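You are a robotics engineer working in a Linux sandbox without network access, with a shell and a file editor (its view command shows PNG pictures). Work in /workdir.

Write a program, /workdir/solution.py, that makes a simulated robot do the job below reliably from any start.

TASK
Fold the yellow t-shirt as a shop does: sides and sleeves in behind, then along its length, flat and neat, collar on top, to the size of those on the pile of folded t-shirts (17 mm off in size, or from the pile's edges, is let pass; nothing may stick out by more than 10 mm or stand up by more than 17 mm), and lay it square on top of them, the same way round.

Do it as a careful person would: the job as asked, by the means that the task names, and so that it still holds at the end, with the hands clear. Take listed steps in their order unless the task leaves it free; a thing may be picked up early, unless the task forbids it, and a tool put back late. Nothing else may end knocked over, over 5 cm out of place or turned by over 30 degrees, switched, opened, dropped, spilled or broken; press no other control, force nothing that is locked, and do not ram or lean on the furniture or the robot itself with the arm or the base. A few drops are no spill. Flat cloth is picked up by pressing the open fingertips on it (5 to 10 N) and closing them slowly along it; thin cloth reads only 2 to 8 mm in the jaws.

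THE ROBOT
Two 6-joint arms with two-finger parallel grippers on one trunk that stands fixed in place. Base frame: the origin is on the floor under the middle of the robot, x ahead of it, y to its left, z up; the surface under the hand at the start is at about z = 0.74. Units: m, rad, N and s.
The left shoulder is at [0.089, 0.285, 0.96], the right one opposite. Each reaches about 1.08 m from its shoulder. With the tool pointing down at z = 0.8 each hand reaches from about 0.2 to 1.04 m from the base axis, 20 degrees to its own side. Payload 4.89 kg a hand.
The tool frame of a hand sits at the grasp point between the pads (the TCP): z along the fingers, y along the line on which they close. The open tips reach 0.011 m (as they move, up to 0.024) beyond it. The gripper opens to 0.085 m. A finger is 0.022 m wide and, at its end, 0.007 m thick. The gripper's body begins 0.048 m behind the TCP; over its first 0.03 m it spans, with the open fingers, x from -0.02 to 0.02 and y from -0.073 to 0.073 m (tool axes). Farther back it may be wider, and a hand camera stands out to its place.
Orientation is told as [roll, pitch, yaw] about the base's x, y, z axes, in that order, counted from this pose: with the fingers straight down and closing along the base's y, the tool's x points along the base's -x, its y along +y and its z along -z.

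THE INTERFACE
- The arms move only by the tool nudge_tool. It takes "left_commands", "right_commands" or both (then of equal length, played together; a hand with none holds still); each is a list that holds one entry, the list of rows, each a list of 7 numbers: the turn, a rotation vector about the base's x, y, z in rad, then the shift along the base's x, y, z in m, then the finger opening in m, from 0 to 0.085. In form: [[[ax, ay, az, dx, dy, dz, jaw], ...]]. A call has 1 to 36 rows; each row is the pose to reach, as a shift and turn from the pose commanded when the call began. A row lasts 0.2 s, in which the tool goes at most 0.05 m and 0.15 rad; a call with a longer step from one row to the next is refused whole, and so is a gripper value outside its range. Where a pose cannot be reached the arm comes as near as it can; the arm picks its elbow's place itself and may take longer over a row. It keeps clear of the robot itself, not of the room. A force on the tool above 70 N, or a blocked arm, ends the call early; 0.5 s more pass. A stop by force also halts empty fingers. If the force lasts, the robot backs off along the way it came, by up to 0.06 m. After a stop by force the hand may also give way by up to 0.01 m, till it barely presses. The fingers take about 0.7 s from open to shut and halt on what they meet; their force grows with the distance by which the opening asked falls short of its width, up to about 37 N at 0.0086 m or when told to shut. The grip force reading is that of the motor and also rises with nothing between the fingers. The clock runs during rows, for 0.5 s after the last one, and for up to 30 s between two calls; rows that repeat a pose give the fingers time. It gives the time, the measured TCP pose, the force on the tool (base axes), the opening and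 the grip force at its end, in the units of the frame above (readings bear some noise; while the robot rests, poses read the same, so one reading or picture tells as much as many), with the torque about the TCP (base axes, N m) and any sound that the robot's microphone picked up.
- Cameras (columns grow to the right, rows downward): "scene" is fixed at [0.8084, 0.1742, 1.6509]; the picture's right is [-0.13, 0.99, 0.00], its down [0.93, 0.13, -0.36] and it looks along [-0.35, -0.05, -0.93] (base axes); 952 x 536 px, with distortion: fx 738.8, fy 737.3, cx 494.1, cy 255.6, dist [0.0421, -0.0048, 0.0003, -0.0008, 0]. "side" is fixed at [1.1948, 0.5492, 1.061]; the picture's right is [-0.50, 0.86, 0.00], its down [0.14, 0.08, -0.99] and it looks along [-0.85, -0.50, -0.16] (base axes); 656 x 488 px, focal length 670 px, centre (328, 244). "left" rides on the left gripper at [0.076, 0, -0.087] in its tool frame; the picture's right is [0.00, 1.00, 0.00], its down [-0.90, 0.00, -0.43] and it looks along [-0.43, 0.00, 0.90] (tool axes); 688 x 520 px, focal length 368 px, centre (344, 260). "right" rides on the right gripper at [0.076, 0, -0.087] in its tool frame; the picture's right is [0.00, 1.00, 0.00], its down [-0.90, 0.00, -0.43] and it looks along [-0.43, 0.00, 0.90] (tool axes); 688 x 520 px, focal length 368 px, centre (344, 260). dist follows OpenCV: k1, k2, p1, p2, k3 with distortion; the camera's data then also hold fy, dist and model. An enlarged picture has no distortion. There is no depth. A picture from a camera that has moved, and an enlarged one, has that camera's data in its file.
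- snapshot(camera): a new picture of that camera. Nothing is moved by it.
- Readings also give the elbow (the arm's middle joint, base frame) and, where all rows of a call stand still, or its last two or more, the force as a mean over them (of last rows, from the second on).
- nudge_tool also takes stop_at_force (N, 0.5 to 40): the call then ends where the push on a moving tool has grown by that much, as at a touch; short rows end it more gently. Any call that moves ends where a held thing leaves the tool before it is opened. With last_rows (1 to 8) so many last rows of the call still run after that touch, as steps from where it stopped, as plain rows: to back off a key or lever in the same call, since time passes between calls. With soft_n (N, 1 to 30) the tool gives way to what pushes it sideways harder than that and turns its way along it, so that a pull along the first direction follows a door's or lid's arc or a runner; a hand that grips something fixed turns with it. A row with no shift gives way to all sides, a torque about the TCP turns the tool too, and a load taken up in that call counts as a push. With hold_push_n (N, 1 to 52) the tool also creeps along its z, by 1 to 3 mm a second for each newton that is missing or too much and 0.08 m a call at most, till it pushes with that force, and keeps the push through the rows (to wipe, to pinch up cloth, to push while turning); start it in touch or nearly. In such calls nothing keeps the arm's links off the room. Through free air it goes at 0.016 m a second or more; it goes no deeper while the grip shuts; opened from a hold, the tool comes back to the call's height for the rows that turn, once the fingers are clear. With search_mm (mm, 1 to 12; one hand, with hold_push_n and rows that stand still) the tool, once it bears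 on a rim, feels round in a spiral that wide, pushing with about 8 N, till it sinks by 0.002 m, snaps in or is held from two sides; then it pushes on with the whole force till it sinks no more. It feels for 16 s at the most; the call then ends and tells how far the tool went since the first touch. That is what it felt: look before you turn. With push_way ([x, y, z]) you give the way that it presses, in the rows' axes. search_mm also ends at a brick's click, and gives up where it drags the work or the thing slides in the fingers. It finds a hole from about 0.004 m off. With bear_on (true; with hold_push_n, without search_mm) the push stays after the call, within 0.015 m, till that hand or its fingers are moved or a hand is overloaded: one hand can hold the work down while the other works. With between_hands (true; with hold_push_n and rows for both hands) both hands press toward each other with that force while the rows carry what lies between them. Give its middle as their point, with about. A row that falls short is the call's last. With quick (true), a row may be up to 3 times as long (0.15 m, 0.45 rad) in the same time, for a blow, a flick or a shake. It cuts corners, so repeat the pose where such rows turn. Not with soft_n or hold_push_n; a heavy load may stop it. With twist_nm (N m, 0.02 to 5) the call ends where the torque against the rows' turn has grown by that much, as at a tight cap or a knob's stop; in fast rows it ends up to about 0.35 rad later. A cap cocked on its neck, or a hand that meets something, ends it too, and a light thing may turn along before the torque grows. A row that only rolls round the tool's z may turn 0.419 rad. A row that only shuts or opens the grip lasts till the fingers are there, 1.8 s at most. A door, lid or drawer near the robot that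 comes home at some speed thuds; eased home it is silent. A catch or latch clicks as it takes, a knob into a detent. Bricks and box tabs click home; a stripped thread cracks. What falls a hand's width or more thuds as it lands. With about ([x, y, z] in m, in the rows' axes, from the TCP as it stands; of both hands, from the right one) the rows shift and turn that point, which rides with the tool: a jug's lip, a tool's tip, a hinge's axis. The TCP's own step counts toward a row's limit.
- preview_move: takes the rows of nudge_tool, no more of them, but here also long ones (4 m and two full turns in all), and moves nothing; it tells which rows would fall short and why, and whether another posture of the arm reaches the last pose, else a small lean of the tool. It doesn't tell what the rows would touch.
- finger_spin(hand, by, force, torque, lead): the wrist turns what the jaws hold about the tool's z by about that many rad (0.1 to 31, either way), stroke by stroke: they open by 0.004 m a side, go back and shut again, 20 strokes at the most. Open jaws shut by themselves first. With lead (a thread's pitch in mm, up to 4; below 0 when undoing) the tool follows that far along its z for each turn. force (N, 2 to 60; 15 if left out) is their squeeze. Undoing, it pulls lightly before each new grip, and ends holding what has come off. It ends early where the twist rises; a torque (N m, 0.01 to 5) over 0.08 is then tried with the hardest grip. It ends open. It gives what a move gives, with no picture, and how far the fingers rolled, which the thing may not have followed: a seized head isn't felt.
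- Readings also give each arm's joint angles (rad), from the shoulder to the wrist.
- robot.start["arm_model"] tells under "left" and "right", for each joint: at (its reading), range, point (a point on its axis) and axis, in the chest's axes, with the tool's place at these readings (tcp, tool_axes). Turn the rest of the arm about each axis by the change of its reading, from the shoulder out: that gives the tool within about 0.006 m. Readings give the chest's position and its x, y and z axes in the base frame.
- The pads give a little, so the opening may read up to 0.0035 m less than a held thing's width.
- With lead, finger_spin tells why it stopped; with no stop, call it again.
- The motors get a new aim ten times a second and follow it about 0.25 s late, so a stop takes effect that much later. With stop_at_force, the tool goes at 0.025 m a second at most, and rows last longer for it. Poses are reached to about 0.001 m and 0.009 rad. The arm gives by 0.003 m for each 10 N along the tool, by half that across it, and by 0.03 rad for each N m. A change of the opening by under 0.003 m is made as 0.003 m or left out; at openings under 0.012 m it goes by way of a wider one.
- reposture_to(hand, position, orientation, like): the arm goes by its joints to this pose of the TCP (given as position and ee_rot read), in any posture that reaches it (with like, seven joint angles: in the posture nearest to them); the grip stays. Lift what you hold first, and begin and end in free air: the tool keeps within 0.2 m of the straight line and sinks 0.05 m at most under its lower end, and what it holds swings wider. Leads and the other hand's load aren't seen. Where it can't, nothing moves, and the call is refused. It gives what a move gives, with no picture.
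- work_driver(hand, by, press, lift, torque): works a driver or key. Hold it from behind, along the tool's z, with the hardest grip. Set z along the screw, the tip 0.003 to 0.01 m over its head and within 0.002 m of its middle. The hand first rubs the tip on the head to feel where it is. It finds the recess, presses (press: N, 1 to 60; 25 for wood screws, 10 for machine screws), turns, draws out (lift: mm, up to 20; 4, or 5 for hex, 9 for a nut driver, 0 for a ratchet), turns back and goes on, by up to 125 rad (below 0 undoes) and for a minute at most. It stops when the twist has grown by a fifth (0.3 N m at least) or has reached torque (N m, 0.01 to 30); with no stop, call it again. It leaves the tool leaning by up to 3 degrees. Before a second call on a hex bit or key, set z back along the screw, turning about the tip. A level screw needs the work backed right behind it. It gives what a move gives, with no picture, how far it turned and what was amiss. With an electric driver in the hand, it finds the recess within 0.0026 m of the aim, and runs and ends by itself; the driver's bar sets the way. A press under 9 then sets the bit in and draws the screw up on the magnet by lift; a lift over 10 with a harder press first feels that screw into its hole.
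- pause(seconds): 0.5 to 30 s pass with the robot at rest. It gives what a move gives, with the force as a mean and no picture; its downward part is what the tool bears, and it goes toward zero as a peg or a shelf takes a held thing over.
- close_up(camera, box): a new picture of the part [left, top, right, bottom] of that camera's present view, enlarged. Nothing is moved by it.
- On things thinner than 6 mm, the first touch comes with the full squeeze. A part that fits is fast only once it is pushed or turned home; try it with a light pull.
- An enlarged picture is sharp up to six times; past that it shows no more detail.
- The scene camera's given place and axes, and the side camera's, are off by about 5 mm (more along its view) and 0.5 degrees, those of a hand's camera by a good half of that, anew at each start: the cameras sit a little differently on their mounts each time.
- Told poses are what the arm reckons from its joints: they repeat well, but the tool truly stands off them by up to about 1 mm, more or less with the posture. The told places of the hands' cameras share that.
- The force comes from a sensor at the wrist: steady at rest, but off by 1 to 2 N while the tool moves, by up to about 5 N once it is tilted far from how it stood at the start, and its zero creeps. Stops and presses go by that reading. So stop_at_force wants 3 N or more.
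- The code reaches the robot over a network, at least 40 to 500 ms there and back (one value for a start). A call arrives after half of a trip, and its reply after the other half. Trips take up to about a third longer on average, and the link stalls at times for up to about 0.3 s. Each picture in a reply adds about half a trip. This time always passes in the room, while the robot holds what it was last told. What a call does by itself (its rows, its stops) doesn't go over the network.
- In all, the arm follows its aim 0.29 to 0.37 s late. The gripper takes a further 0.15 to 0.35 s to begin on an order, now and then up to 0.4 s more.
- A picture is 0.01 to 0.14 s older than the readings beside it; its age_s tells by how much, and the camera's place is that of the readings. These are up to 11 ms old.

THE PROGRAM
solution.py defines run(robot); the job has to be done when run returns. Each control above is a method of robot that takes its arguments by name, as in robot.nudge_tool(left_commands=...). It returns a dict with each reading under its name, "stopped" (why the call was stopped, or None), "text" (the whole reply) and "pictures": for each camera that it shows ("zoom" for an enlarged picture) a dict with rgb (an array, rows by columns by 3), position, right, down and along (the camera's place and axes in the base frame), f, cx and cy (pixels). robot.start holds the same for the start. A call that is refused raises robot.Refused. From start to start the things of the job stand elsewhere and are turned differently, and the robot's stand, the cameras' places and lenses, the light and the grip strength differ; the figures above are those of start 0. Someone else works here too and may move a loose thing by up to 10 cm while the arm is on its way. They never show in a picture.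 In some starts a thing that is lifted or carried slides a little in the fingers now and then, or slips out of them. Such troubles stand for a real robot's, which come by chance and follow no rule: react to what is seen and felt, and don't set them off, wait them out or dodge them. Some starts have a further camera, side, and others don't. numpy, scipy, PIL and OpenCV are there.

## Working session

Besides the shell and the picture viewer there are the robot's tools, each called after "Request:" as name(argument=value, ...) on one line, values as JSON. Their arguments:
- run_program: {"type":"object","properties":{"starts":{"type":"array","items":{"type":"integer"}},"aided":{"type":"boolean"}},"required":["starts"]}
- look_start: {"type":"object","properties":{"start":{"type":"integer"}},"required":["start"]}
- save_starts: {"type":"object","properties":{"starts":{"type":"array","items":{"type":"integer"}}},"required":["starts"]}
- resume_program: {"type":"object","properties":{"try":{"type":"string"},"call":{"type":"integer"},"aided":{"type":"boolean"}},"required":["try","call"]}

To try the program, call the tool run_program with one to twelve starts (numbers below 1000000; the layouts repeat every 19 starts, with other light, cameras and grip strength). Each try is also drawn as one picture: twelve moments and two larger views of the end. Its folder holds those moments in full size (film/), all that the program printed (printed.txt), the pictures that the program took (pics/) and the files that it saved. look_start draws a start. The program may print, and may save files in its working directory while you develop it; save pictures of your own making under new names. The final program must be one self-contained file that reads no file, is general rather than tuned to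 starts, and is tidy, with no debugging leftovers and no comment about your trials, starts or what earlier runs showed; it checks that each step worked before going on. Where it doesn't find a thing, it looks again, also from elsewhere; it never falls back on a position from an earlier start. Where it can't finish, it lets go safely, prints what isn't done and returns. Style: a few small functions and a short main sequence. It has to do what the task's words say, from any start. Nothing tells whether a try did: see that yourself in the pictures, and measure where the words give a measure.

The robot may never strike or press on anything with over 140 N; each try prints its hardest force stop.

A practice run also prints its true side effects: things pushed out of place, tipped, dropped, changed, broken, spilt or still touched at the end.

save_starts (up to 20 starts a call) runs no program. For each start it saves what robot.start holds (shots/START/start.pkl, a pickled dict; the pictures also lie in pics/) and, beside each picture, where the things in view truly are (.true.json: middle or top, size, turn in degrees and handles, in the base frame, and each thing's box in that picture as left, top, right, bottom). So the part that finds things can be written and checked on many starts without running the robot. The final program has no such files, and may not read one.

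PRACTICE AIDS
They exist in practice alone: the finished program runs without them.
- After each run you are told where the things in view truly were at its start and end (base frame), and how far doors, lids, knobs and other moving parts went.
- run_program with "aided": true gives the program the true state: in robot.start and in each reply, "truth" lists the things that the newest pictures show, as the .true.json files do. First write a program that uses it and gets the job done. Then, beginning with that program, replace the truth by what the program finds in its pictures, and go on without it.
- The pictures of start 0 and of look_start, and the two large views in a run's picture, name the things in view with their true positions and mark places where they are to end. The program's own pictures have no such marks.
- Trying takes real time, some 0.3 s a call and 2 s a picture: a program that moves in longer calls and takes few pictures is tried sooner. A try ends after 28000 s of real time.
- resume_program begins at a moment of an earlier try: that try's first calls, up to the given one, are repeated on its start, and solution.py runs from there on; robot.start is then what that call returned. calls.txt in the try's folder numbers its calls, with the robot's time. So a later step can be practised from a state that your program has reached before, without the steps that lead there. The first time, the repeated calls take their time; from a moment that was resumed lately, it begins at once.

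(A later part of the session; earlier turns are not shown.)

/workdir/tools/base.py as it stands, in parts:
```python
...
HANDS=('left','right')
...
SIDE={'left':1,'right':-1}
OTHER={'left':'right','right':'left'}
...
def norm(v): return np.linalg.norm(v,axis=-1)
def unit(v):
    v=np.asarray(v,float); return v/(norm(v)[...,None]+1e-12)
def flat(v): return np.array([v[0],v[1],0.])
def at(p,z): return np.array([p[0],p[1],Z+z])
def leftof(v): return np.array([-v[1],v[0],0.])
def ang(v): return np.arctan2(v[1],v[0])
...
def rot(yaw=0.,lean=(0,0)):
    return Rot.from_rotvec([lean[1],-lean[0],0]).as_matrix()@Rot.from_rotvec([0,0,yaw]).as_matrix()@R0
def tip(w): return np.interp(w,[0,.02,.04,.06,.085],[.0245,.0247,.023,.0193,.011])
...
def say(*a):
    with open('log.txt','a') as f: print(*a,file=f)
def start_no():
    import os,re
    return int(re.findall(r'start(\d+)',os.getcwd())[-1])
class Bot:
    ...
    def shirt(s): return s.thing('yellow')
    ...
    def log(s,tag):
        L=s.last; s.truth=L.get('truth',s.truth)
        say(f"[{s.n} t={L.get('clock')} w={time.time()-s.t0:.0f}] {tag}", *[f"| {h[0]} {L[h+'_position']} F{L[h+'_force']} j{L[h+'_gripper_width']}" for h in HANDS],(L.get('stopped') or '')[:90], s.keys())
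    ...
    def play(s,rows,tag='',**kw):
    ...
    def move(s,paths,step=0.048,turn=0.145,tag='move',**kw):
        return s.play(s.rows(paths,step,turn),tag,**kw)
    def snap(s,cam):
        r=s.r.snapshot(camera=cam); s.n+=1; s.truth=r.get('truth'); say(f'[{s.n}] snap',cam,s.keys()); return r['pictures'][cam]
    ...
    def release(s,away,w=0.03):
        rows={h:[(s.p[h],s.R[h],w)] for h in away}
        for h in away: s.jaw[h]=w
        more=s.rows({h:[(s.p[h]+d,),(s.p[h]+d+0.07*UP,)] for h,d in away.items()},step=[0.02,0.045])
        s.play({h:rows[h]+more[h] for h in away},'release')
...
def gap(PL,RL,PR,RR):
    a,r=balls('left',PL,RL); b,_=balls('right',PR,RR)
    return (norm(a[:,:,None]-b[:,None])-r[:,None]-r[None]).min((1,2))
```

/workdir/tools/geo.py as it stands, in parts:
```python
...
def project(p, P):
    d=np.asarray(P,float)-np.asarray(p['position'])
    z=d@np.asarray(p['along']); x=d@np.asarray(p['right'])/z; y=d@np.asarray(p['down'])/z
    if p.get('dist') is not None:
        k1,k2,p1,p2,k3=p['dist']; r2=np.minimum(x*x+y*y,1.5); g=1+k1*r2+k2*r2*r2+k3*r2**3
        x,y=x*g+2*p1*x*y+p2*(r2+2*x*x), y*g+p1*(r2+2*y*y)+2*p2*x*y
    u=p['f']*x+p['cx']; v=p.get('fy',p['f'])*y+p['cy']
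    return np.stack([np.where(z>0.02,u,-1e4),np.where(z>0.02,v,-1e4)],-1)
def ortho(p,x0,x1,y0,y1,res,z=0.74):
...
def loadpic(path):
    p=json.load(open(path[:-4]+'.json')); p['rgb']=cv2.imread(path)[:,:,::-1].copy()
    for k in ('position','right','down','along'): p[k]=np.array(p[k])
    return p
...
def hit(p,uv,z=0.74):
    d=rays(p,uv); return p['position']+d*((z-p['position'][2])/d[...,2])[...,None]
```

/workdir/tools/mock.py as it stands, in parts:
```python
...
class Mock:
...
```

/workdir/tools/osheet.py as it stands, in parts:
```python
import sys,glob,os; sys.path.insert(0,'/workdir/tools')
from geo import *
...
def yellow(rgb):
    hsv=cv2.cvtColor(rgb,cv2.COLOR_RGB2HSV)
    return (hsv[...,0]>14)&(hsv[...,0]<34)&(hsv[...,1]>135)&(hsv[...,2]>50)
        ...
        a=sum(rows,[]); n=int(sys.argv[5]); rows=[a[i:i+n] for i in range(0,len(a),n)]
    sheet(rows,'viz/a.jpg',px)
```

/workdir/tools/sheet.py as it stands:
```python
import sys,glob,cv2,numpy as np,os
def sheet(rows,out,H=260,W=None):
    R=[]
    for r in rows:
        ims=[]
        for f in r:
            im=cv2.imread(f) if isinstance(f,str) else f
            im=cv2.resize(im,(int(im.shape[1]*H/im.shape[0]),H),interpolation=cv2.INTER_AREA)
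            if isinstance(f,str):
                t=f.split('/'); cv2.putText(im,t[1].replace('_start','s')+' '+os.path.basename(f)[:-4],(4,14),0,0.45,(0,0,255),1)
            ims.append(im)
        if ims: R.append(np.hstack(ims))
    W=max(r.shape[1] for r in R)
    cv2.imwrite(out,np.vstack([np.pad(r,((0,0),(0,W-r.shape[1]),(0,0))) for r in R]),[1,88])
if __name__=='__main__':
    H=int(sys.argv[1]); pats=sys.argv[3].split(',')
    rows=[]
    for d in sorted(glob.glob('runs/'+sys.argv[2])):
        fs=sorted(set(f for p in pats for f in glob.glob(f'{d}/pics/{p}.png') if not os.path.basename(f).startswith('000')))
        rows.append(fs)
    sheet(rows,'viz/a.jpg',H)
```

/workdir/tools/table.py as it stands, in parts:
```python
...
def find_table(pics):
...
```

View /workdir/start0/pics/000_scene.png

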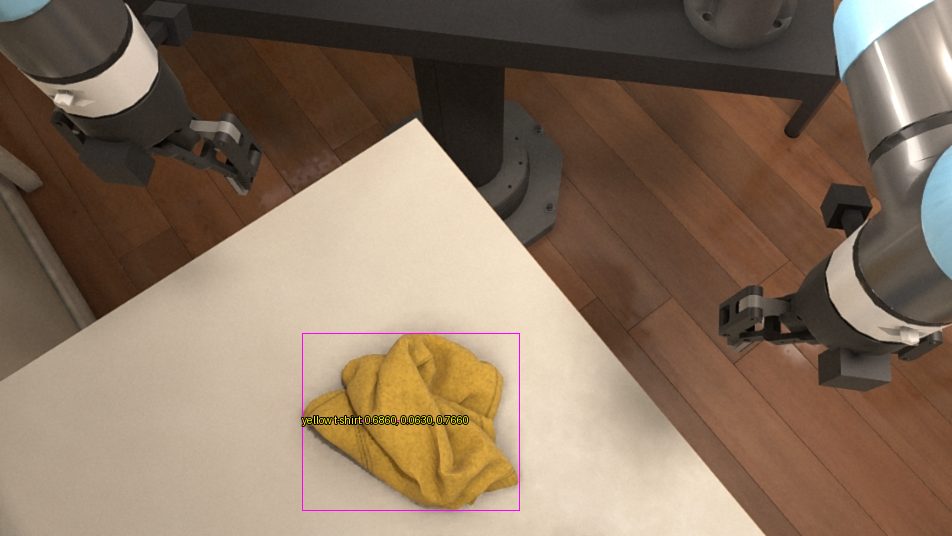

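View /workdir/runs/005_start3/pics/012_right.png

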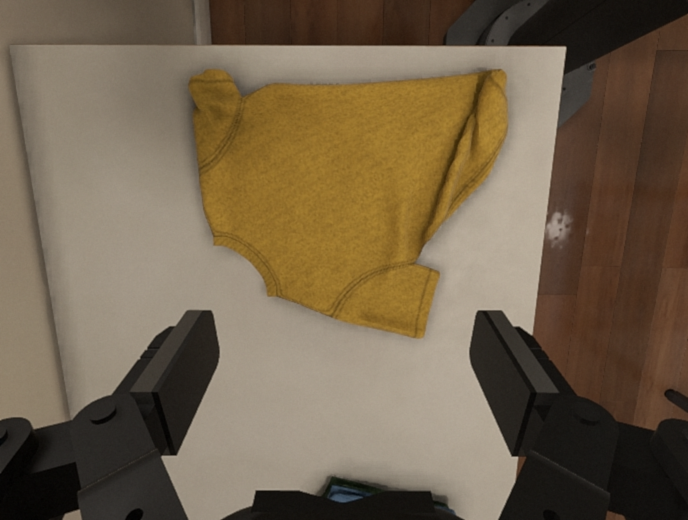

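```bash
cd /workdir; cat > /tmp/m.py <<'E'
import sys; sys.path.insert(0,'/workdir/tools')
from geo import *
from osheet import yellow
def frame(f,tips=None):
    p=loadpic(f); m=yellow(p['rgb']).astype(np.uint8)
    cs,_=cv2.findContours(m,cv2.RETR_EXTERNAL,cv2.CHAIN_APPROX_NONE); c=max(cs,key=cv2.contourArea)
    a=cv2.approxPolyDP(c,1.5,True)[:,0].astype(float)
    return p,a,hit(p,a,0.742)
ims=[]
for f in ['runs/005_start3/pics/012_right.png','runs/005_start0/pics/012_right.png','runs/005_start3/pics/025_right.png','runs/005_start15/pics/025_right.png']:
    p,a,P=frame(f)
    c=(P.min(0)+P.max(0))/2; size=0.6; px=750
    im,ok=ortho(p,c[0]-size/2,c[0]+size/2,c[1]-size/2,c[1]+size/2,size/px,0.742); im=im[:px,:px,::-1].copy()
    for i,q in enumerate(P):
        x,y=int((c[1]+size/2-q[1])/size*px),int((c[0]+size/2-q[0])/size*px)
        cv2.circle(im,(x,y),3,(255,0,0),-1); cv2.putText(im,str(i),(x+4,y),0,0.45,(0,0,255),1)
    print(f); print({i:tuple(q[:2].round(3).tolist()) for i,q in enumerate(P)})
    ims.append(im)
cv2.imwrite('viz/a.jpg',np.vstack([np.hstack(ims[:2]),np.hstack(ims[2:])]))
E
python3 /tmp/m.py
```

```text
runs/005_start3/pics/012_right.png
{0: (0.658, -0.351), 1: (0.665, -0.35), 2: (0.671, -0.345), 3: (0.679, -0.327), 4: (0.695, -0.318), 5: (0.774, -0.232), 6: (0.791, -0.199), 7: (0.799, -0.191), 8: (0.787, -0.176), 9: (0.781, -0.139), 10: (0.786, -0.11), 11: (0.8, -0.089), 12: (0.79, -0.079), 13: (0.776, -0.051), 14: (0.75, 0.015), 15: (0.698, 0.099), 16: (0.687, 0.11), 17: (0.606, 0.055), 18: (0.622, 0.022), 19: (0.619, 0.019), 20: (0.595, 0.011), 21: (0.561, 0.006), 22: (0.482, 0.004), 23: (0.459, -0.003), 24: (0.417, -0.025), 25: (0.398, -0.048), 26: (0.392, -0.061), 27: (0.376, -0.078), 28: (0.376, -0.084), 29: (0.385, -0.092), 30: (0.435, -0.129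), 31: (0.522, -0.204), 32: (0.593, -0.276), 33: (0.63, -0.29), 34: (0.632, -0.294), 35: (0.624, -0.316), 36: (0.624, -0.328), 37: (0.639, -0.344), 38: (0.646, -0.345)}
runs/005_start0/pics/012_right.png
{0: (0.485, -0.054), 1: (0.5, -0.067), 2: (0.542, -0.091), 3: (0.606, -0.123), 4: (0.681, -0.15), 5: (0.689, -0.159), 6: (0.698, -0.151), 7: (0.736, -0.141), 8: (0.772, -0.142), 9: (0.793, -0.153), 10: (0.799, -0.145), 11: (0.822, -0.133), 12: (0.843, -0.116), 13: (0.848, -0.116), 14: (0.846, -0.112), 15: (0.879, -0.069), 16: (0.892, -0.058), 17: (0.926, -0.044), 18: (0.924, -0.042), 19: (0.929, -0.036), 20: (0.93, -0.023), 21: (0.946, -0.011), 22: (0.947, -0.005), 23: (0.934, 0.013), 24: (0.937, 0.025), 25: (0.92, 0.044), 26: (0.884, 0.028), 27: (0.871, 0.051), 28: (0.864, 0.053), 29: (0.856, 0.063), 30: (0.802, 0.105), 31: (0.701, 0.198), 32: (0.69, 0.226), 33: (0.674, 0.244), 34: (0.649, 0.253), 35: (0.634, 0.217), 36: (0.634, 0.213), 37: (0.637, 0.214), 38: (0.636, 0.211), 39: (0.639, 0.21), 40: (0.639, 0.199), 41: (0.619, 0.172), 42: (0.593, 0.125), 43: (0.586, 0.099), 44: (0.59, 0.066), 45: (0.581, 0.05), 46: (0.571, 0.018), 47: (0.535, 0.029), 48: (0.495, -0.032)}
runs/005_start3/pics/025_right.png
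{0: (0.542, -0.102), 1: (0.607, -0.161), 2: (0.667, -0.195), 3: (0.689, -0.202), 4: (0.766, -0.255), 5: (0.776, -0.259), 6: (0.831, -0.209), 7: (0.849, -0.183), 8: (0.879, -0.151), 9: (0.869, -0.135), 10: (0.87, -0.129), 11: (0.904, -0.084), 12: (0.927, -0.07), 13: (0.963, -0.058), 14: (0.965, -0.023), 15: (0.959, -0.001), 16: (0.945, 0.013), 17: (0.928, 0.042), 18: (0.883, 0.085), 19: (0.869, 0.121), 20: (0.849, 0.152), 21: (0.847, 0.168), 22: (0.795, 0.177), 23: (0.762, 0.175), 24: (0.759, 0.171), 25: (0.738, 0.177), 26: (0.731, 0.187), 27: (0.717, 0.191), 28: (0.684, 0.194), 29: (0.656, 0.19), 30: (0.646, 0.174), 31: (0.633, 0.163), 32: (0.644, 0.09), 33: (0.671, 0.086), 34: (0.673, 0.08), 35: (0.6, -0.011)}
runs/005_start15/pics/025_right.png
{0: (0.357, -0.111), 1: (0.36, -0.115), 2: (0.38, -0.129), 3: (0.417, -0.165), 4: (0.428, -0.17), 5: (0.512, -0.239), 6: (0.553, -0.283), 7: (0.565, -0.288), 8: (0.575, -0.3), 9: (0.582, -0.304), 10: (0.596, -0.323), 11: (0.613, -0.308), 12: (0.623, -0.291), 13: (0.639, -0.282), 14: (0.677, -0.245), 15: (0.719, -0.195), 16: (0.762, -0.135), 17: (0.766, -0.137), 18: (0.774, -0.156), 19: (0.781, -0.161), 20: (0.834, -0.138), 21: (0.863, -0.13), 22: (0.856, -0.077), 23: (0.84, -0.027), 24: (0.806, 0.026), 25: (0.778, 0.054), 26: (0.78, 0.064), 27: (0.763, 0.083), 28: (0.747, 0.081), 29: (0.752, 0.126), 30: (0.737, 0.125), 31: (0.711, 0.137), 32: (0.661, 0.15), 33: (0.614, 0.166), 34: (0.596, 0.169), 35: (0.595, 0.174), 36: (0.585, 0.171), 37: (0.582, 0.165), 38: (0.56, 0.15), 39: (0.54, 0.128), 40: (0.543, 0.121), 41: (0.541, 0.114), 42: (0.519, 0.081), 43: (0.521, 0.077), 44: (0.536, 0.07), 45: (0.535, 0.063), 46: (0.48, 0.016), 47: (0.366, -0.107)}
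```

View /workdir/viz/a.jpg

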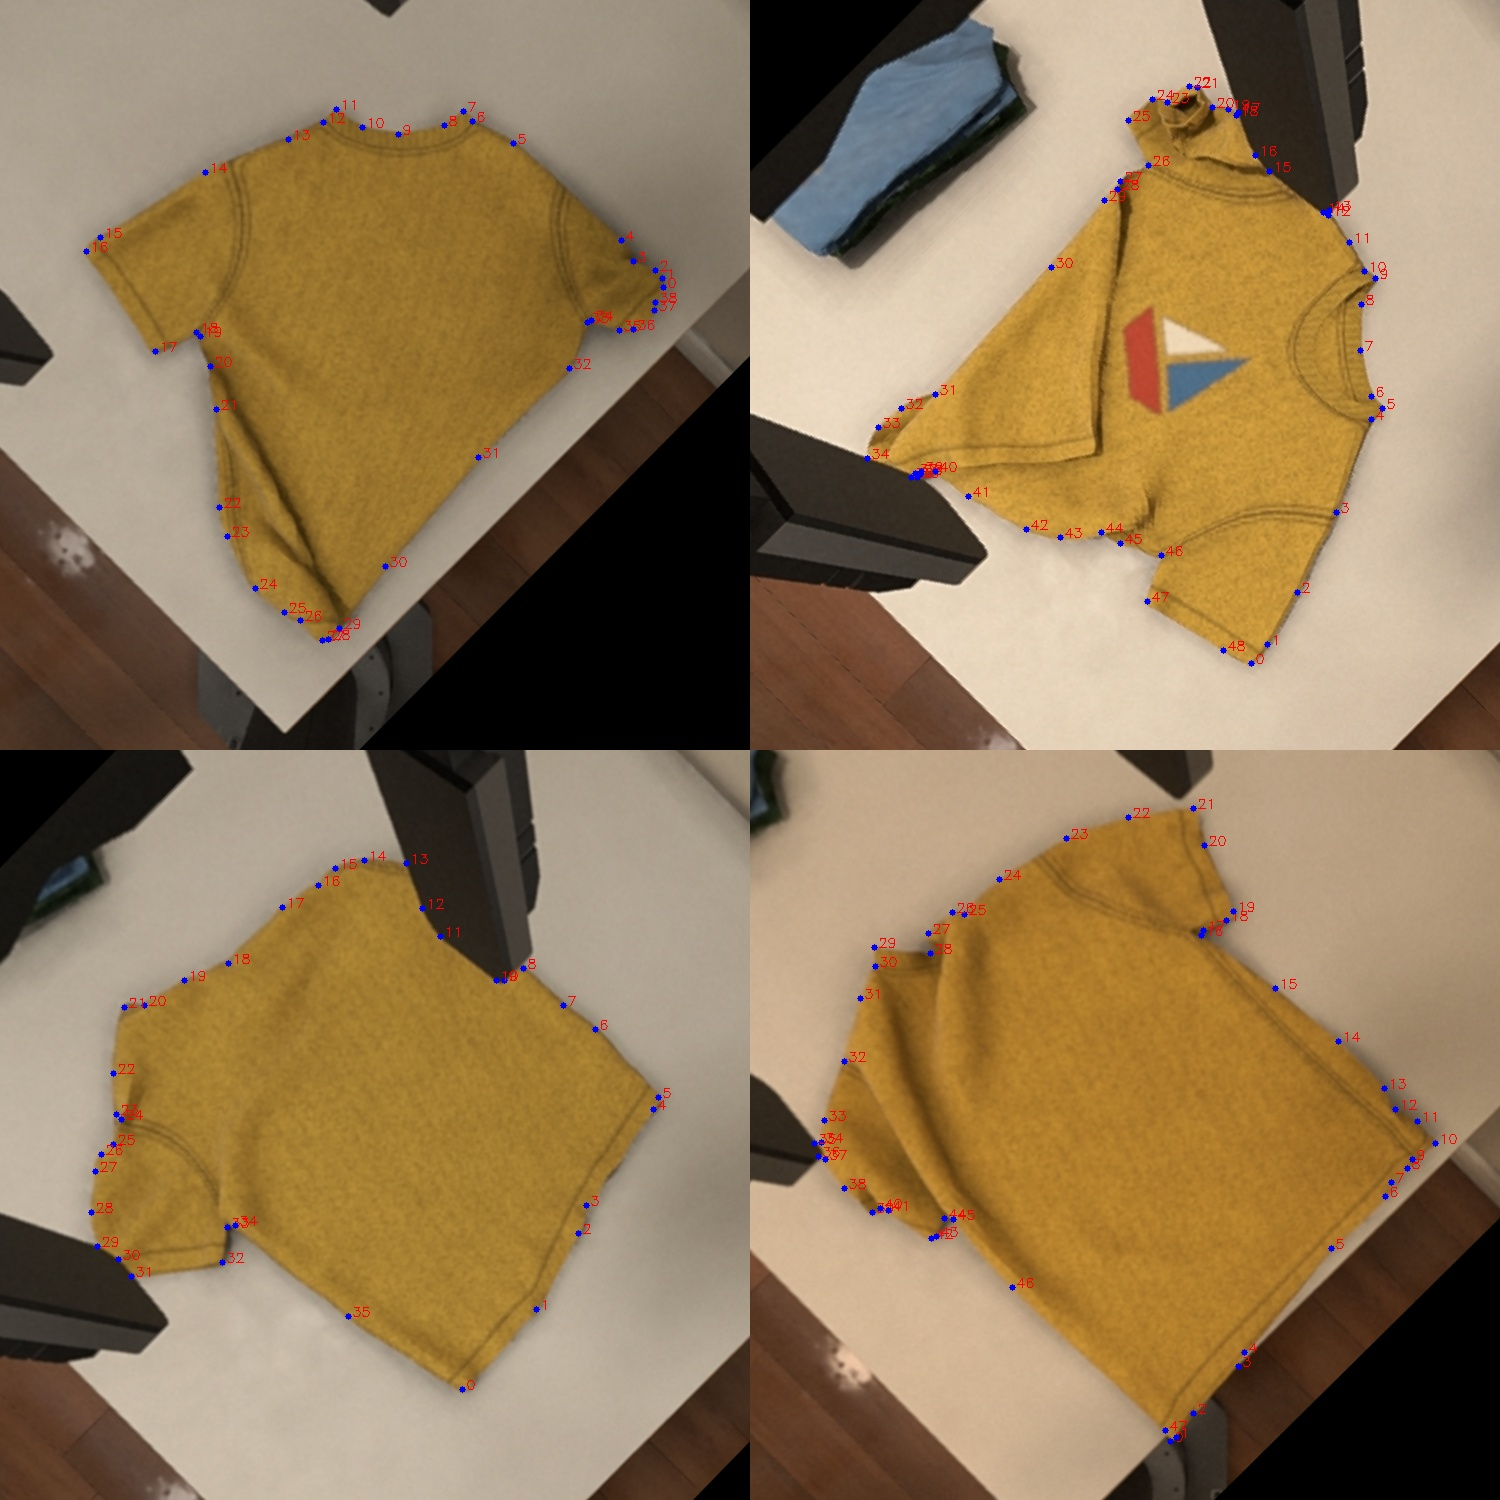

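```bash
cd /workdir; cat >> tools/base.py <<'E'
def run_no():
    import os,re
    return int(re.findall(r'runs/(\d+)',os.getcwd())[-1])
def yaw_cam(close,cam):
    """yaw with the closing line along close and the camera on the side of cam"""
    x=leftof(close); x=x*np.sign(x@cam); return ang(-x)
def table_of(i):
    import pickle
    from table import find_table
    s=pickle.load(open(f'/workdir/shots/{i%19}/start.pkl','rb'))
    return find_table([s['pictures'][c] for c in ('scene','left','right')])[:3]
E
cat > solution.py <<'E'
import sys; sys.path.insert(0,'/workdir/tools')
from base import *
def run(robot):
    b=Bot(robot); k=(run_no()-6)%3; say('variant',k,time.ctime())
    C,U,V=table_of(3)
    T=lambda u,v,z:C+u*U+v*V+(Z+z)*UP
    yu=ang(U)
    def look():
        b.move({'left':[(b.p['left']+0.05*UP,),(T(0.12,-0.3,0.3),rot(0),0.085)],'right':[(b.p['right']+0.05*UP,),(T(0.30,0.27,0.48),rot(yu,-0.45*U),0.085)]},tag='look')
        b.snap('right'); b.snap('side')
    N=np.array([0.7995,-0.14,0]); up=np.array([1.,0,0]); lat=leftof(up)
    s=[0.095,0.125,0.08][k]; d=np.interp(s,[.061,.089,.133],[.0095,.0235,.041]); tilt=[0.2,0.05,0.3][k]
    w=0.03
    n={h:unit(up+SIDE[h]*0.4*lat) for h in HANDS}
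    P={h:N+SIDE[h]*s*lat-d*up-0.004*n[h] for h in HANDS}
    Y={h:yaw_cam(n[h],SIDE[h]*lat) for h in HANDS}
    R={h:rot(Y[h],-tilt*SIDE[h]*leftof(n[h])) for h in HANDS}
    def tcp(h,z): return at(P[h],z)-tip(w)*R[h][:,2]
    say('gap',gap(tcp('left',0),R['left'],tcp('right',0),R['right']))
    b.move({h:[(tcp(h,0.15)+SIDE[h]*0.06*lat,R[h],w),(tcp(h,0.04),)] for h in HANDS},tag='over')
    b.snap('left')
    rows=b.rows({h:[(tcp(h,0.008),),(tcp(h,-0.001+0.008*tilt),)] for h in HANDS},step=[0.03,0.005])
    for h in HANDS: rows[h].append((*rows[h][-1][:2],0.0))
    b.play(rows,'pinch')
    b.snap('left'); b.snap('right')
    half=s-0.002; vc=0.27; us,ue=0.04,0.47; f=U; hang=0.40
    ys={h:yaw_cam(U,-SIDE[h]*V) for h in HANDS}
    RR=lambda h,l:Rot.from_rotvec(np.cross(-l*f,UP)).as_matrix()@rot(ys[h],tilt*SIDE[h]*V)
    top=T(us,vc,hang+0.07)
    mid=(b.p['left']+b.p['right'])/2
    m1=at(0.5*mid+0.5*top,0.28)
    rows=b.rows({h:[(at(b.p[h],0.08),),(m1+SIDE[h]*unit(lat-V)*half,),(top-SIDE[h]*V*half,RR(h,0))] for h in HANDS})
    G=lambda rows:gap(*[np.array([r[i] for r in rows[h]]) for h in HANDS for i in (0,1)]).min()
    say('gap',G(rows)); b.play(rows,'lift')
    b.snap('side'); b.snap('scene')
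    PP=[(T(us,vc,hang+0.02)+0.02*f,0),(T(ue,vc,0.10)-0.07*f,0.3),(T(ue,vc,0.033),0.5)]
    rows=b.rows({h:[(p-SIDE[h]*V*half,RR(h,l)) for p,l in PP] for h in HANDS})
    say('gap',G(rows)); b.play(rows,'lay')
    b.release({h:0.03*f+0.015*UP for h in HANDS})
    look()
    say(time.ctime())
E
python3 - <<'E'
import sys,os; sys.path[:0]=['/workdir/tools','/workdir']
import mock,solution,numpy as np
from base import *
for k in (6,7,8):
    d=f'/tmp/runs/00{k}_start3'; os.makedirs(d,exist_ok=True); os.chdir(d); open('log.txt','w')
    m=mock.Mock(3); solution.run(m); os.system('grep gap log.txt')
E
```

```text
gap [0.07262299]
gap 0.05605403297846322
gap 0.052083649327787834
gap [0.09651847]
gap 0.08392097500792237
gap 0.07788747621507372
gap [0.06742286]
gap 0.04821503886617491
gap 0.045015830310906585
```

Request:
resume_program(try="005_start3", call=10, aided=true)

```text
start 3: the program ran to its end; ended at 44 s after 13 calls; force stops 0; side effects: none; picture: runs/006_start3/film.png
truly, at the start (base frame, m): yellow t-shirt middle [0.713, 0.102, 0.766], its own corners (two of the hem, then the upper outer ends) [[0.718, 0.084, 0.741], [0.744, 0.146, 0.741], [0.759, 0.185, 0.745], [0.694, 0.005, 0.741]], the middle of its top edge [0.804, 0.171, 0.741], 24% lying open
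truly, at the end (base frame, m): yellow t-shirt middle [0.708, -0.024, 0.747], its own corners (two of the hem, then the upper outer ends) [[0.682, -0.249, 0.742], [0.462, -0.104, 0.751], [0.709, 0.116, 0.741], [0.854, -0.062, 0.748]], the middle of its top edge [0.845, 0.113, 0.742], 74% lying open
```

Request:
resume_program(try="005_start3", call=10, aided=true)

```text
start 3: the program ran to its end; ended at 44 s after 13 calls; force stops 0; side effects: none; picture: runs/007_start3/film.png
truly, at the start (base frame, m): yellow t-shirt middle [0.713, 0.102, 0.766], its own corners (two of the hem, then the upper outer ends) [[0.718, 0.084, 0.741], [0.744, 0.146, 0.741], [0.759, 0.185, 0.745], [0.694, 0.005, 0.741]], the middle of its top edge [0.804, 0.171, 0.741], 24% lying open
truly, at the end (base frame, m): yellow t-shirt middle [0.587, 0.02, 0.753], its own corners (two of the hem, then the upper outer ends) [[0.525, -0.114, 0.742], [0.402, -0.014, 0.746], [0.674, 0.14, 0.741], [0.545, -0.047, 0.741]], the middle of its top edge [0.75, 0.066, 0.742], 43% lying open
```

```bash
cd /workdir; ls runs | tail -3; for d in runs/00[6-9]*; do head -1 $d/log.txt; tail -1 $d/log.txt; done
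```

```text
005_start4
006_start3
007_start3
variant 0 Sat Dec 26 02:41:31 2026
Sat Dec 26 02:44:23 2026
variant 1 Sat Dec 26 02:45:01 2026
Sat Dec 26 02:46:59 2026
```

```bash
cd /workdir; grep -v "  K " runs/007_start3/log.txt | cut -c1-200; ls runs/006_start3/pics; python3 tools/sheet.py 330 '00[67]*' '0*' ; python3 - <<'E'
import sys,glob; sys.path.insert(0,'/workdir/tools')
from sheet import sheet
rows=[]
for d in ('006','007'):
    f=sorted(x for x in glob.glob(f'runs/{d}_start3/pics/*.png') if '/000_' not in x)[-7:]
    rows+=[f[:4],f[4:]]
sheet(rows,'viz/a.jpg',380)
E
```

```text
variant 1 Sat Dec 26 02:45:01 2026
gap [0.09651847]
[1 t=25.6 w=6] over | l [0.7577, -0.016, 0.8046] F[-1.1, -0.4, 0.2] j0.0304 | r [0.7577, -0.265, 0.804] F[0.2, -0.7, 0.4] j0.03  
[2] snap left 
[3 t=28.5 w=27] pinch | l [0.7579, -0.0163, 0.7669] F[-1.6, -0.5, 7.4] j0.002 | r [0.7583, -0.2644, 0.7668] F[-1.7, 0.2, 7.1] j0.0  
[4] snap left 
[5] snap right 
gap 0.08392097500792237
[6 t=33.0 w=66] lift | l [0.4442, -0.12, 1.2101] F[-0.8, 0.2, -1.5] j0.002 | r [0.6199, -0.2923, 1.2101] F[0.1, 0.0, -0.4] j0.0  
[7] snap side 
[8] snap scene 
gap 0.07788747621507372
[9 t=37.2 w=100] lay | l [0.7455, 0.1863, 0.7736] F[-1.3, 0.8, -0.4] j0.002 | r [0.921, 0.0146, 0.7724] F[-0.1, -0.7, -0.4] j0.0  
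[10 t=39.6 w=110] release | l [0.7663, 0.2074, 0.8584] F[-1.0, 0.2, -0.7] j0.03 | r [0.9428, 0.0359, 0.8582] F[0.5, -0.8, 0.1] j0.03  
[11 t=44.0 w=115] look | l [0.1816, 0.2492, 1.0409] F[-0.6, -0.1, 0.1] j0.0853 | r [0.7148, -0.0203, 1.2202] F[0.4, -0.2, -0.1] j0.0853  
[12] snap right 
[13] snap side 
Sat Dec 26 02:46:59 2026
014_scene.json
014_scene.png
016_left.json
016_left.png
019_left.json
019_left.png
020_right.json
020_right.png
022_side.json
022_side.png
023_scene.json
023_scene.png
028_right.json
028_right.png
029_side.json
029_side.png
```

View /workdir/viz/a.jpg

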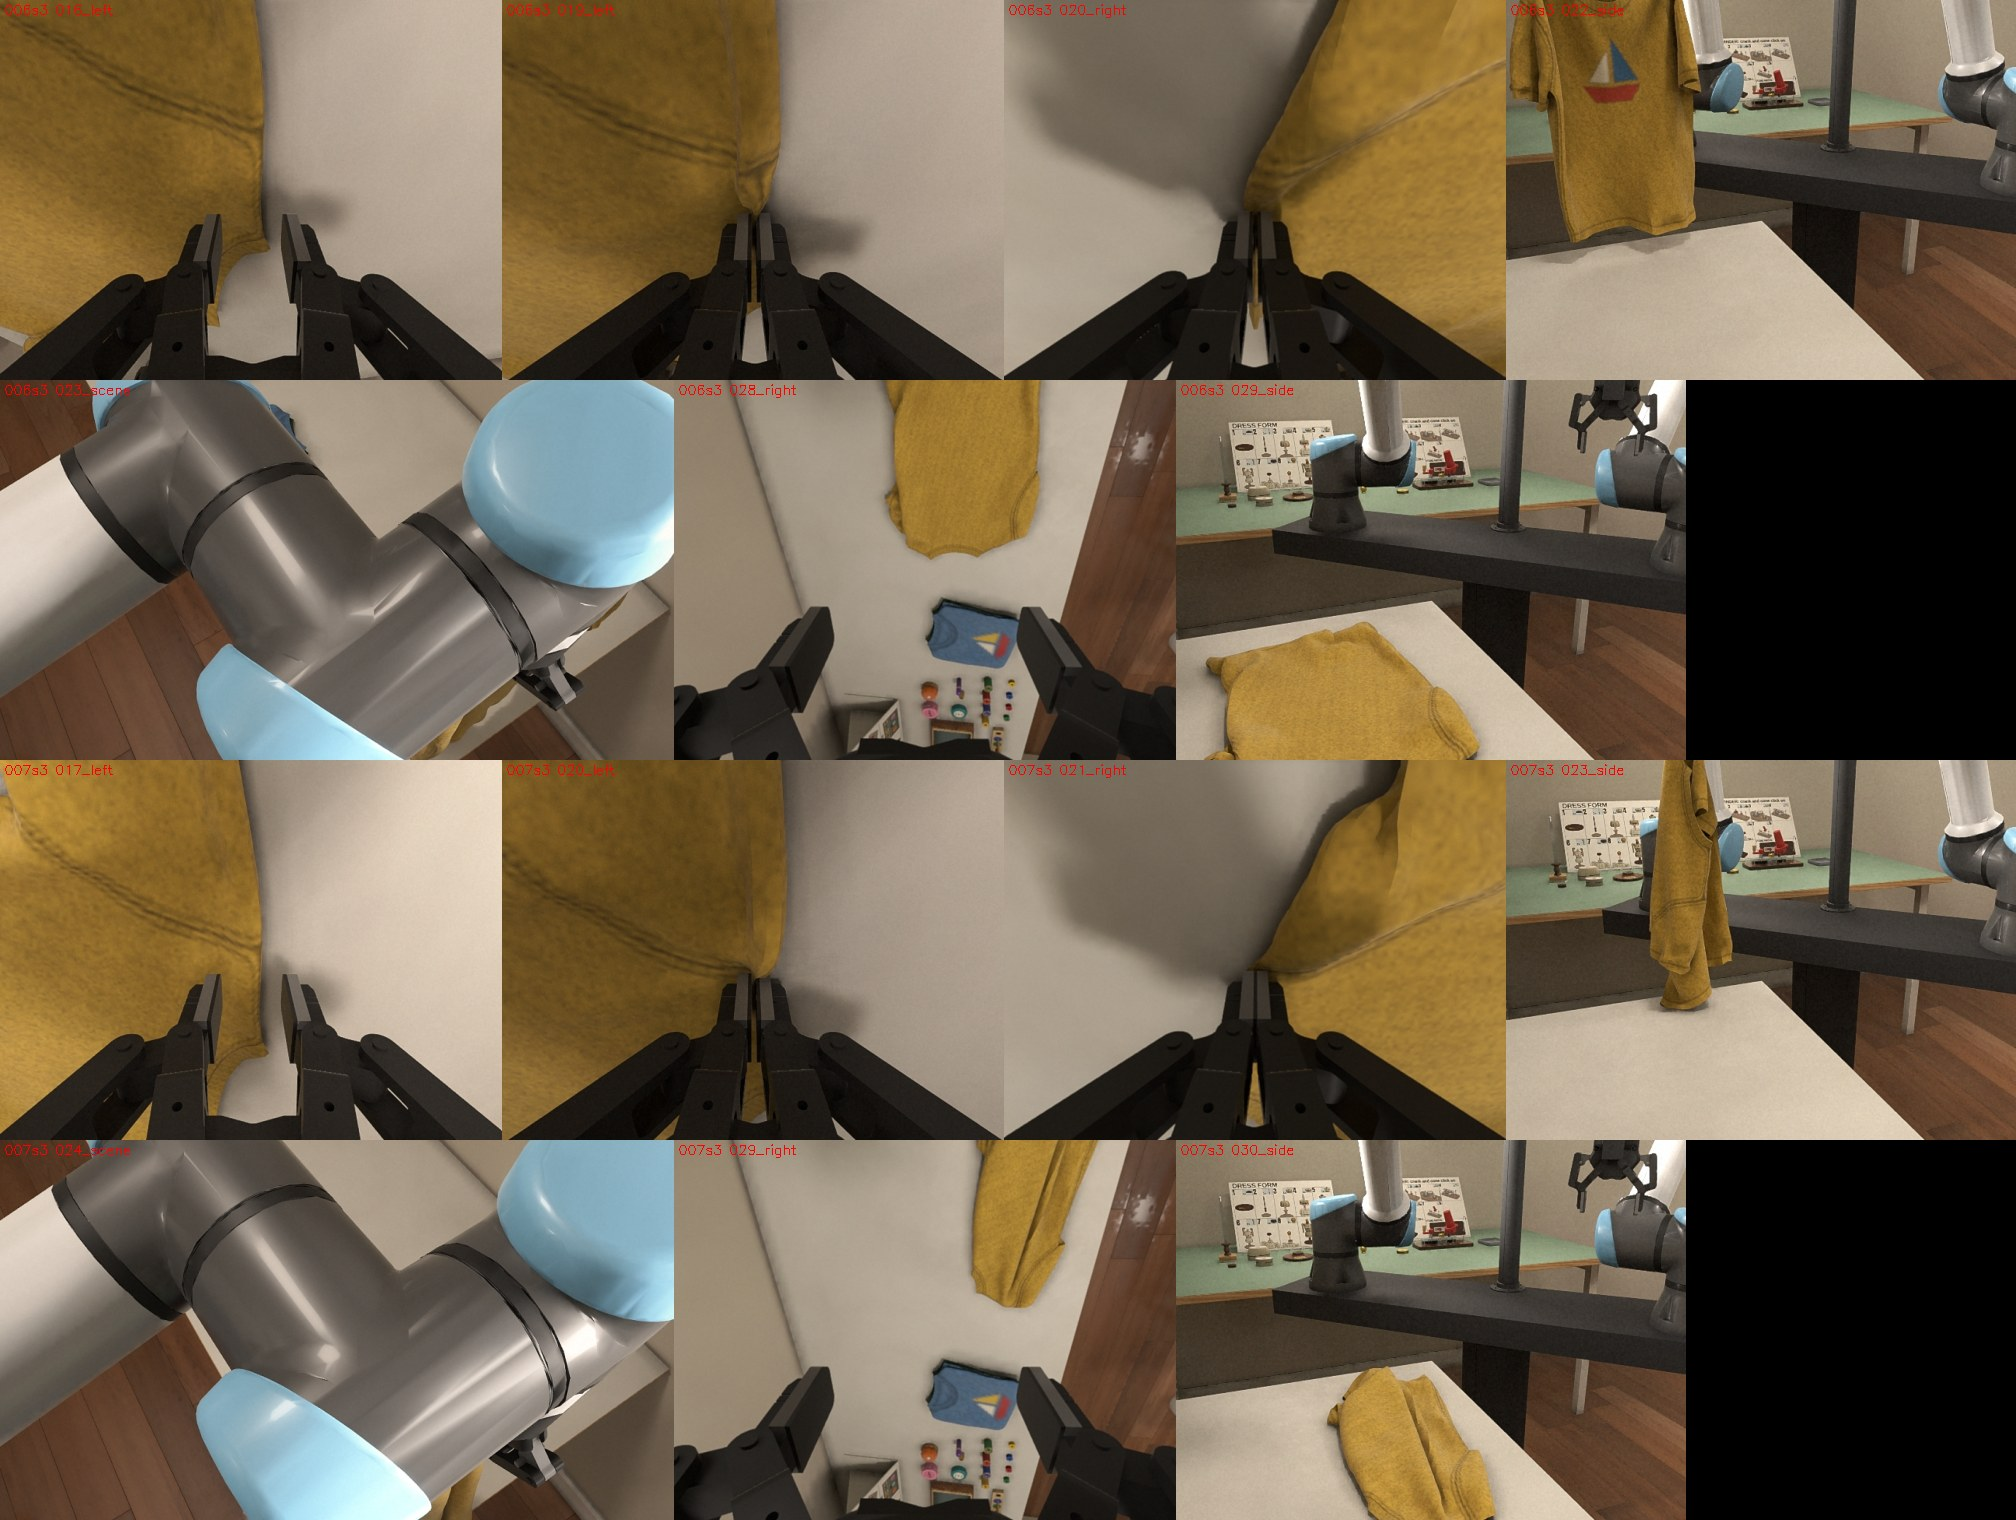

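View /workdir/runs/006_start3/film.png

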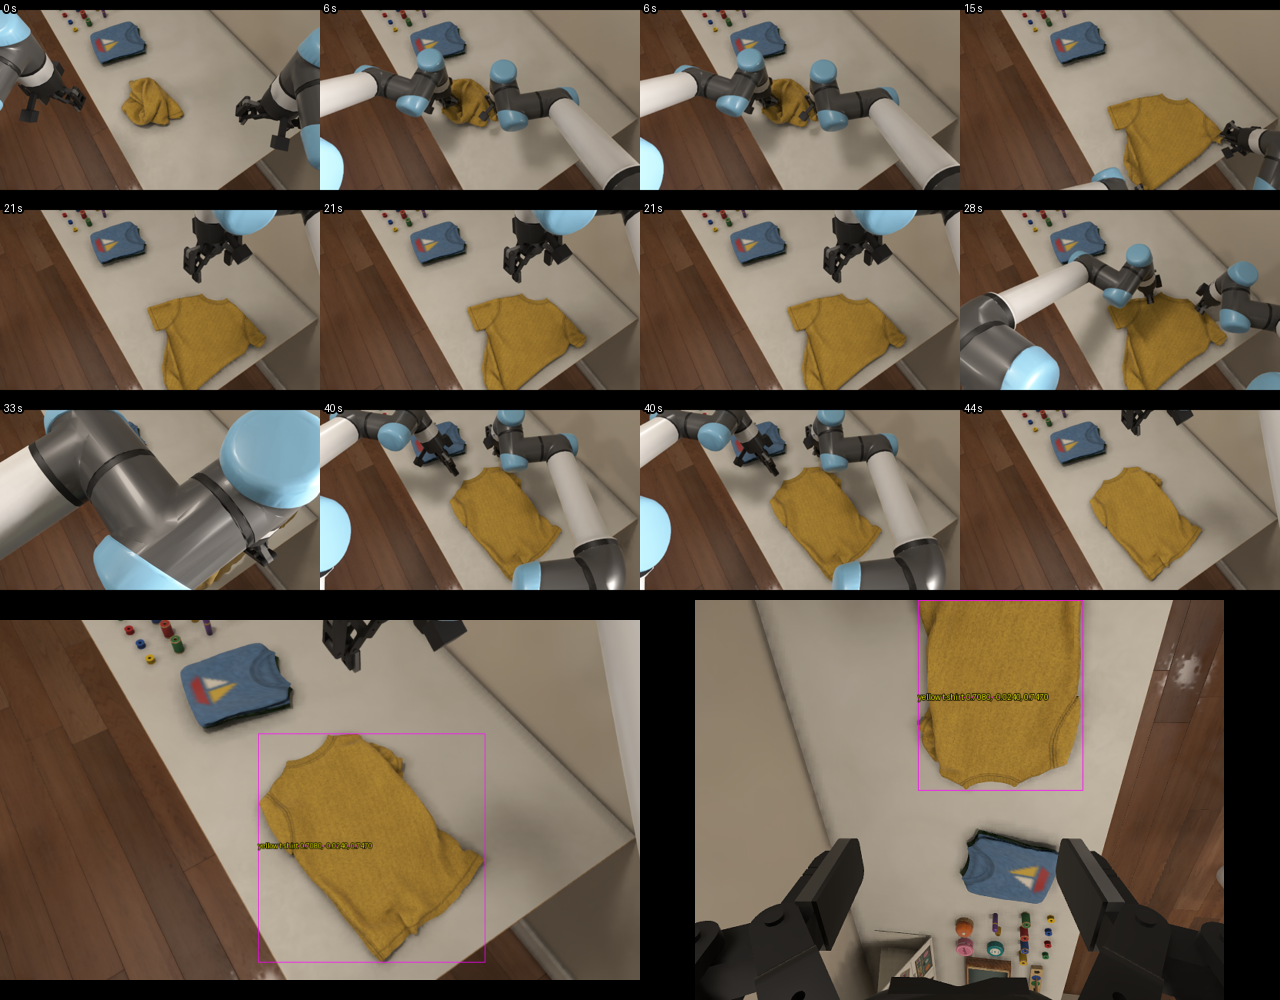

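```bash
cd /workdir; cat runs/006_start3/calls.txt | tail -15; ls runs/006_start3/film; cat runs/006_start3/log.txt | cut -c1-200
```

```text
9 21.2 s snapshot
10 21.4 s snapshot
11 25.9 s nudge_tool
12 26.0 s snapshot
13 28.5 s nudge_tool
14 28.6 s snapshot
15 28.9 s snapshot
16 33.0 s nudge_tool
17 33.1 s snapshot
18 33.3 s snapshot
19 37.2 s nudge_tool
20 39.6 s nudge_tool
21 43.4 s nudge_tool
22 43.5 s snapshot
23 43.7 s snapshot
00_0s.png
01_6s.png
02_6s.png
03_15s.png
04_21s.png
05_21s.png
06_21s.png
07_28s.png
08_33s.png
09_40s.png
10_40s.png
11_44s.png
variant 0 Sat Dec 26 02:41:31 2026
gap [0.07262299]
[1 t=25.9 w=7] over | l [0.7681, -0.0424, 0.8038] F[-1.3, -0.1, 0.5] j0.0304 | r [0.7684, -0.2381, 0.8039] F[0.1, -0.9, 0.6] j0.03  
      K [[0.56, -0.084, 0.748], [0.411, -0.056, 0.743], [0.697, 0.103, 0.752], [0.647, -0.311, 0.741]] n[0.786, -0.137, 0.742] top0.788 open0.69
[2] snap left 
      K [[0.56, -0.084, 0.748], [0.411, -0.056, 0.743], [0.697, 0.103, 0.752], [0.647, -0.311, 0.741]] n[0.786, -0.137, 0.742] top0.788 open0.69
[3 t=28.5 w=31] pinch | l [0.7683, -0.0424, 0.7677] F[-2.1, 0.0, 6.5] j0.002 | r [0.7686, -0.2378, 0.7678] F[0.1, -0.1, 8.4] j0.002  
      K [[0.568, -0.087, 0.745], [0.41, -0.05, 0.743], [0.702, 0.104, 0.752], [0.653, -0.309, 0.741]] n[0.793, -0.139, 0.747] top0.787 open0.69
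[4] snap left 
      K [[0.568, -0.087, 0.745], [0.41, -0.05, 0.743], [0.702, 0.104, 0.752], [0.653, -0.309, 0.741]] n[0.793, -0.139, 0.747] top0.787 open0.69
[5] snap right 
      K [[0.568, -0.087, 0.745], [0.41, -0.05, 0.743], [0.702, 0.104, 0.752], [0.653, -0.309, 0.741]] n[0.793, -0.139, 0.747] top0.787 open0.69
gap 0.05605403297846322
[6 t=33.0 w=74] lift | l [0.4657, -0.1408, 1.2099] F[-1.3, 0.0, -0.6] j0.002 | r [0.5979, -0.2715, 1.21] F[0.2, 0.2, -0.7] j0.002  
      K [[0.595, -0.249, 0.785], [0.411, -0.157, 0.782], [0.487, -0.074, 1.052], [0.634, -0.3, 1.035]] n[0.52, -0.219, 1.168] top1.203 open0.12
[7] snap side 
      K [[0.603, -0.252, 0.784], [0.417, -0.151, 0.781], [0.492, -0.076, 1.052], [0.636, -0.3, 1.035]] n[0.52, -0.219, 1.168] top1.203 open0.12
[8] snap scene 
      K [[0.608, -0.261, 0.785], [0.428, -0.131, 0.78], [0.501, -0.087, 1.052], [0.633, -0.301, 1.035]] n[0.521, -0.218, 1.168] top1.203 open0.11
gap 0.052083649327787834
[9 t=37.2 w=137] lay | l [0.7667, 0.1656, 0.7735] F[-1.3, 0.8, -0.4] j0.002 | r [0.8996, 0.0356, 0.7729] F[-0.1, -0.8, 0.6] j0.002  
      K [[0.682, -0.249, 0.742], [0.463, -0.104, 0.751], [0.709, 0.116, 0.741], [0.855, -0.061, 0.75]] n[0.843, 0.115, 0.743] top0.77 open0.73
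[10 t=39.6 w=162] release | l [0.7879, 0.1867, 0.8587] F[-1.2, 0.2, -0.7] j0.03 | r [0.9208, 0.0568, 0.8577] F[0.5, -0.8, 0.0] j0.03  
      K [[0.682, -0.249, 0.742], [0.462, -0.104, 0.751], [0.709, 0.116, 0.741], [0.854, -0.062, 0.748]] n[0.845, 0.113, 0.742] top0.771 open0.74
[11 t=43.4 w=169] look | l [0.1815, 0.2502, 1.0401] F[-0.5, -0.3, 0.6] j0.0853 | r [0.7143, -0.0198, 1.2207] F[0.7, 0.2, -0.4] j0.0853  
      K [[0.682, -0.249, 0.742], [0.462, -0.104, 0.751], [0.709, 0.116, 0.741], [0.854, -0.062, 0.748]] n[0.845, 0.113, 0.742] top0.771 open0.74
[12] snap right 
      K [[0.682, -0.249, 0.742], [0.462, -0.104, 0.751], [0.709, 0.116, 0.741], [0.854, -0.062, 0.748]] n[0.845, 0.113, 0.742] top0.771 open0.74
[13] snap side 
      K [[0.682, -0.249, 0.742], [0.462, -0.104, 0.751], [0.709, 0.116, 0.741], [0.854, -0.062, 0.748]] n[0.845, 0.113, 0.742] top0.771 open0.74
Sat Dec 26 02:44:23 2026
```

```bash
cd /workdir
cat > tools/dev.py <<'E'
from base import *
from geo import *
class Dev(Bot):
    def __init__(s,robot):
        super().__init__(robot); s.C,s.U,s.V=table_of(start_no()); s.k=0; say('begin',time.ctime())
    def T(s,u,v,z=0): return s.C+u*s.U+v*s.V+(Z+z)*UP
    def uv(s,p): return np.array([(p-s.C)@s.U,(p-s.C)@s.V])
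    def top(s,pics,name,z=0.742,res=0.001,box=(-0.1,0.9,-0.08,0.72)):
        u,v=np.meshgrid(np.arange(box[1],box[0],-res),np.arange(box[2],box[3],res),indexing='ij')
        P=s.C+u[...,None]*s.U+v[...,None]*s.V+z*UP
        out=np.zeros(u.shape+(3,),np.uint8); best=np.full(u.shape,1e9)
        for p in pics:
            q=project(p,P).astype(np.float32); im=cv2.remap(p['rgb'],q[...,0],q[...,1],cv2.INTER_LINEAR)
            d=norm(P-p['position']); ok=(q[...,0]>=0)&(q[...,0]<687)&(q[...,1]>=0)&(q[...,1]<305)&(d<best)
            out[ok]=im[ok]; best[ok]=d[ok]
        s.k+=1; cv2.imwrite(f'top{s.k:02d}_{name}.png',out[...,::-1]); return out
    def look(s,name='',h='right',u=0.22,v=0.28,z=0.42,leans=(-0.35,0.2),side=True):
        o=OTHER[h]; pics=[]
        park={'left':s.T(0.12,-0.3,0.3),'right':s.T(-0.15,0.45,0.3)}
        for i,l in enumerate(leans):
            path={h:[(s.p[h]+0.05*UP*(i==0),),(s.T(u,v,z),rot(ang(s.U),l*s.U),0.085)]}
            if i==0 and norm(s.p[o]-park[o])>0.05: path[o]=[(s.p[o]+0.05*UP,),(park[o],rot(0),0.085)]
            s.move(path,tag='look'); pics.append(s.snap(h))
        if side: s.snap('side')
        return s.top(pics,name)
    def K(s):
        t=s.shirt(); return np.array(t['own_corners']),np.array(t['neck'])
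    def G(s,rows):
        if len(rows)<2: return 1
        return gap(*[np.array([r[i] for r in rows[h]]) for h in HANDS for i in (0,1)]).min()
    def go(s,paths,tag='move',step=0.048,**kw):
        rows=s.rows(paths,step,0.145); g=s.G(rows)
        if g<0.02: say('GAP',g)
        if g<0: raise RuntimeError('gap')
        return s.play(rows,tag,**kw)
    def grab(s,G,w=0.025,dz=0.0,above=0.05):
        """G: hand -> (point, R)"""
        tcp=lambda h,z:at(G[h][0],z)-tip(w)*G[h][1][:,2]
        s.go({h:[(tcp(h,max(above+0.05,min(0.15,s.p[h][2]-Z))),G[h][1],w),(tcp(h,above),)] for h in G},'over')
        rows=s.rows({h:[(tcp(h,dz+0.008),),(tcp(h,dz+0.011*abs(G[h][1][2,0])),)] for h in G},step=[0.03,0.005])
        for h in G: rows[h].append((*rows[h][-1][:2],0.0))
        s.play(rows,'pinch')
        return all(s.last[h+'_gripper_width']>0.0008 for h in G)
    def lay2(s,mid0,f,length,hang,half,tilt=0.0,end=0.033,lean=0.5,lift=None):
        """two-hand lay: starts over mid0, drags along f"""
        a=leftof(f); a=a*np.sign(a@np.array([0,1,0]))
        ys={h:yaw_cam(f,SIDE[h]*a) for h in HANDS}
        RR=lambda h,l:Rot.from_rotvec(np.cross(-l*f,UP)).as_matrix()@rot(ys[h],-tilt*SIDE[h]*a)
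        top=at(mid0,hang+0.07); mid=(s.p['left']+s.p['right'])/2; d0=unit(flat(s.p['left']-s.p['right']))
        m1=at(0.5*mid+0.5*top,0.28) if lift is None else lift
        s.go({h:[(at(s.p[h],0.08),),(m1+SIDE[h]*unit(d0+a)*half,),(top+SIDE[h]*a*half,RR(h,0))] for h in HANDS},'lift')
        s.snap('side')
        PP=[(at(mid0,hang+0.02)+0.02*f,0),(at(mid0,0.10)+(length-0.09)*f,0.6*lean),(at(mid0,end)+length*f,lean)]
        s.go({h:[(p+SIDE[h]*a*half,RR(h,l)) for p,l in PP] for h in HANDS},'lay')
        s.release({h:0.03*f+0.015*UP for h in HANDS})
E
cat > solution.py <<'E'
import sys; sys.path.insert(0,'/workdir/tools')
from dev import *
def run(robot):
    b=Dev(robot); U,V=b.U,b.V
    b.look('before',side=False)
    oc,nk=b.K()
    e=unit(flat(oc[1]-oc[0])); n=leftof(e); n*=np.sign(n@(nk-oc[0]))
    P={'left':oc[1]-0.012*e+0.022*n,'right':oc[0]+0.012*e+0.022*n}
    if not b.grab({h:(P[h],rot(yaw_cam(n,SIDE[h]*e))) for h in HANDS}): return
    b.lay2(b.T(0.50,0.29),-U,0.46,0.40,0.13,lift=b.T(0.2,0.29,0.3))
    b.look('hem')
E
cat > /tmp/mk.py <<'E'
import sys,os; sys.path[:0]=['/workdir/tools','/workdir']
import mock,solution,numpy as np,json,re
st=int(sys.argv[1]); d=f'/tmp/runs/999_start{st}'; os.makedirs(d,exist_ok=True); os.chdir(d); open('log.txt','w')
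m=mock.Mock(st%19)
if len(sys.argv)>2:
    L=[l for l in open(f'/workdir/runs/{sys.argv[2]}/log.txt') if l.strip().startswith('K ')][-1]
    oc=json.loads(re.search(r'K (\[\[.*\]\])',L)[1]); nk=json.loads(re.search(r' n(\[.*?\])',L)[1])
    for t in m.truth:
        if 'lies_open' in t: t['own_corners']=oc; t['neck']=nk; t['lies_open']=0.9
solution.run(m); os.system('grep -i gap log.txt'); print('clock',m.st['clock'])
E
cp /tmp/mk.py tools/mk.py; python3 tools/mk.py 3 006_start3
```

```text
clock 23.9
```

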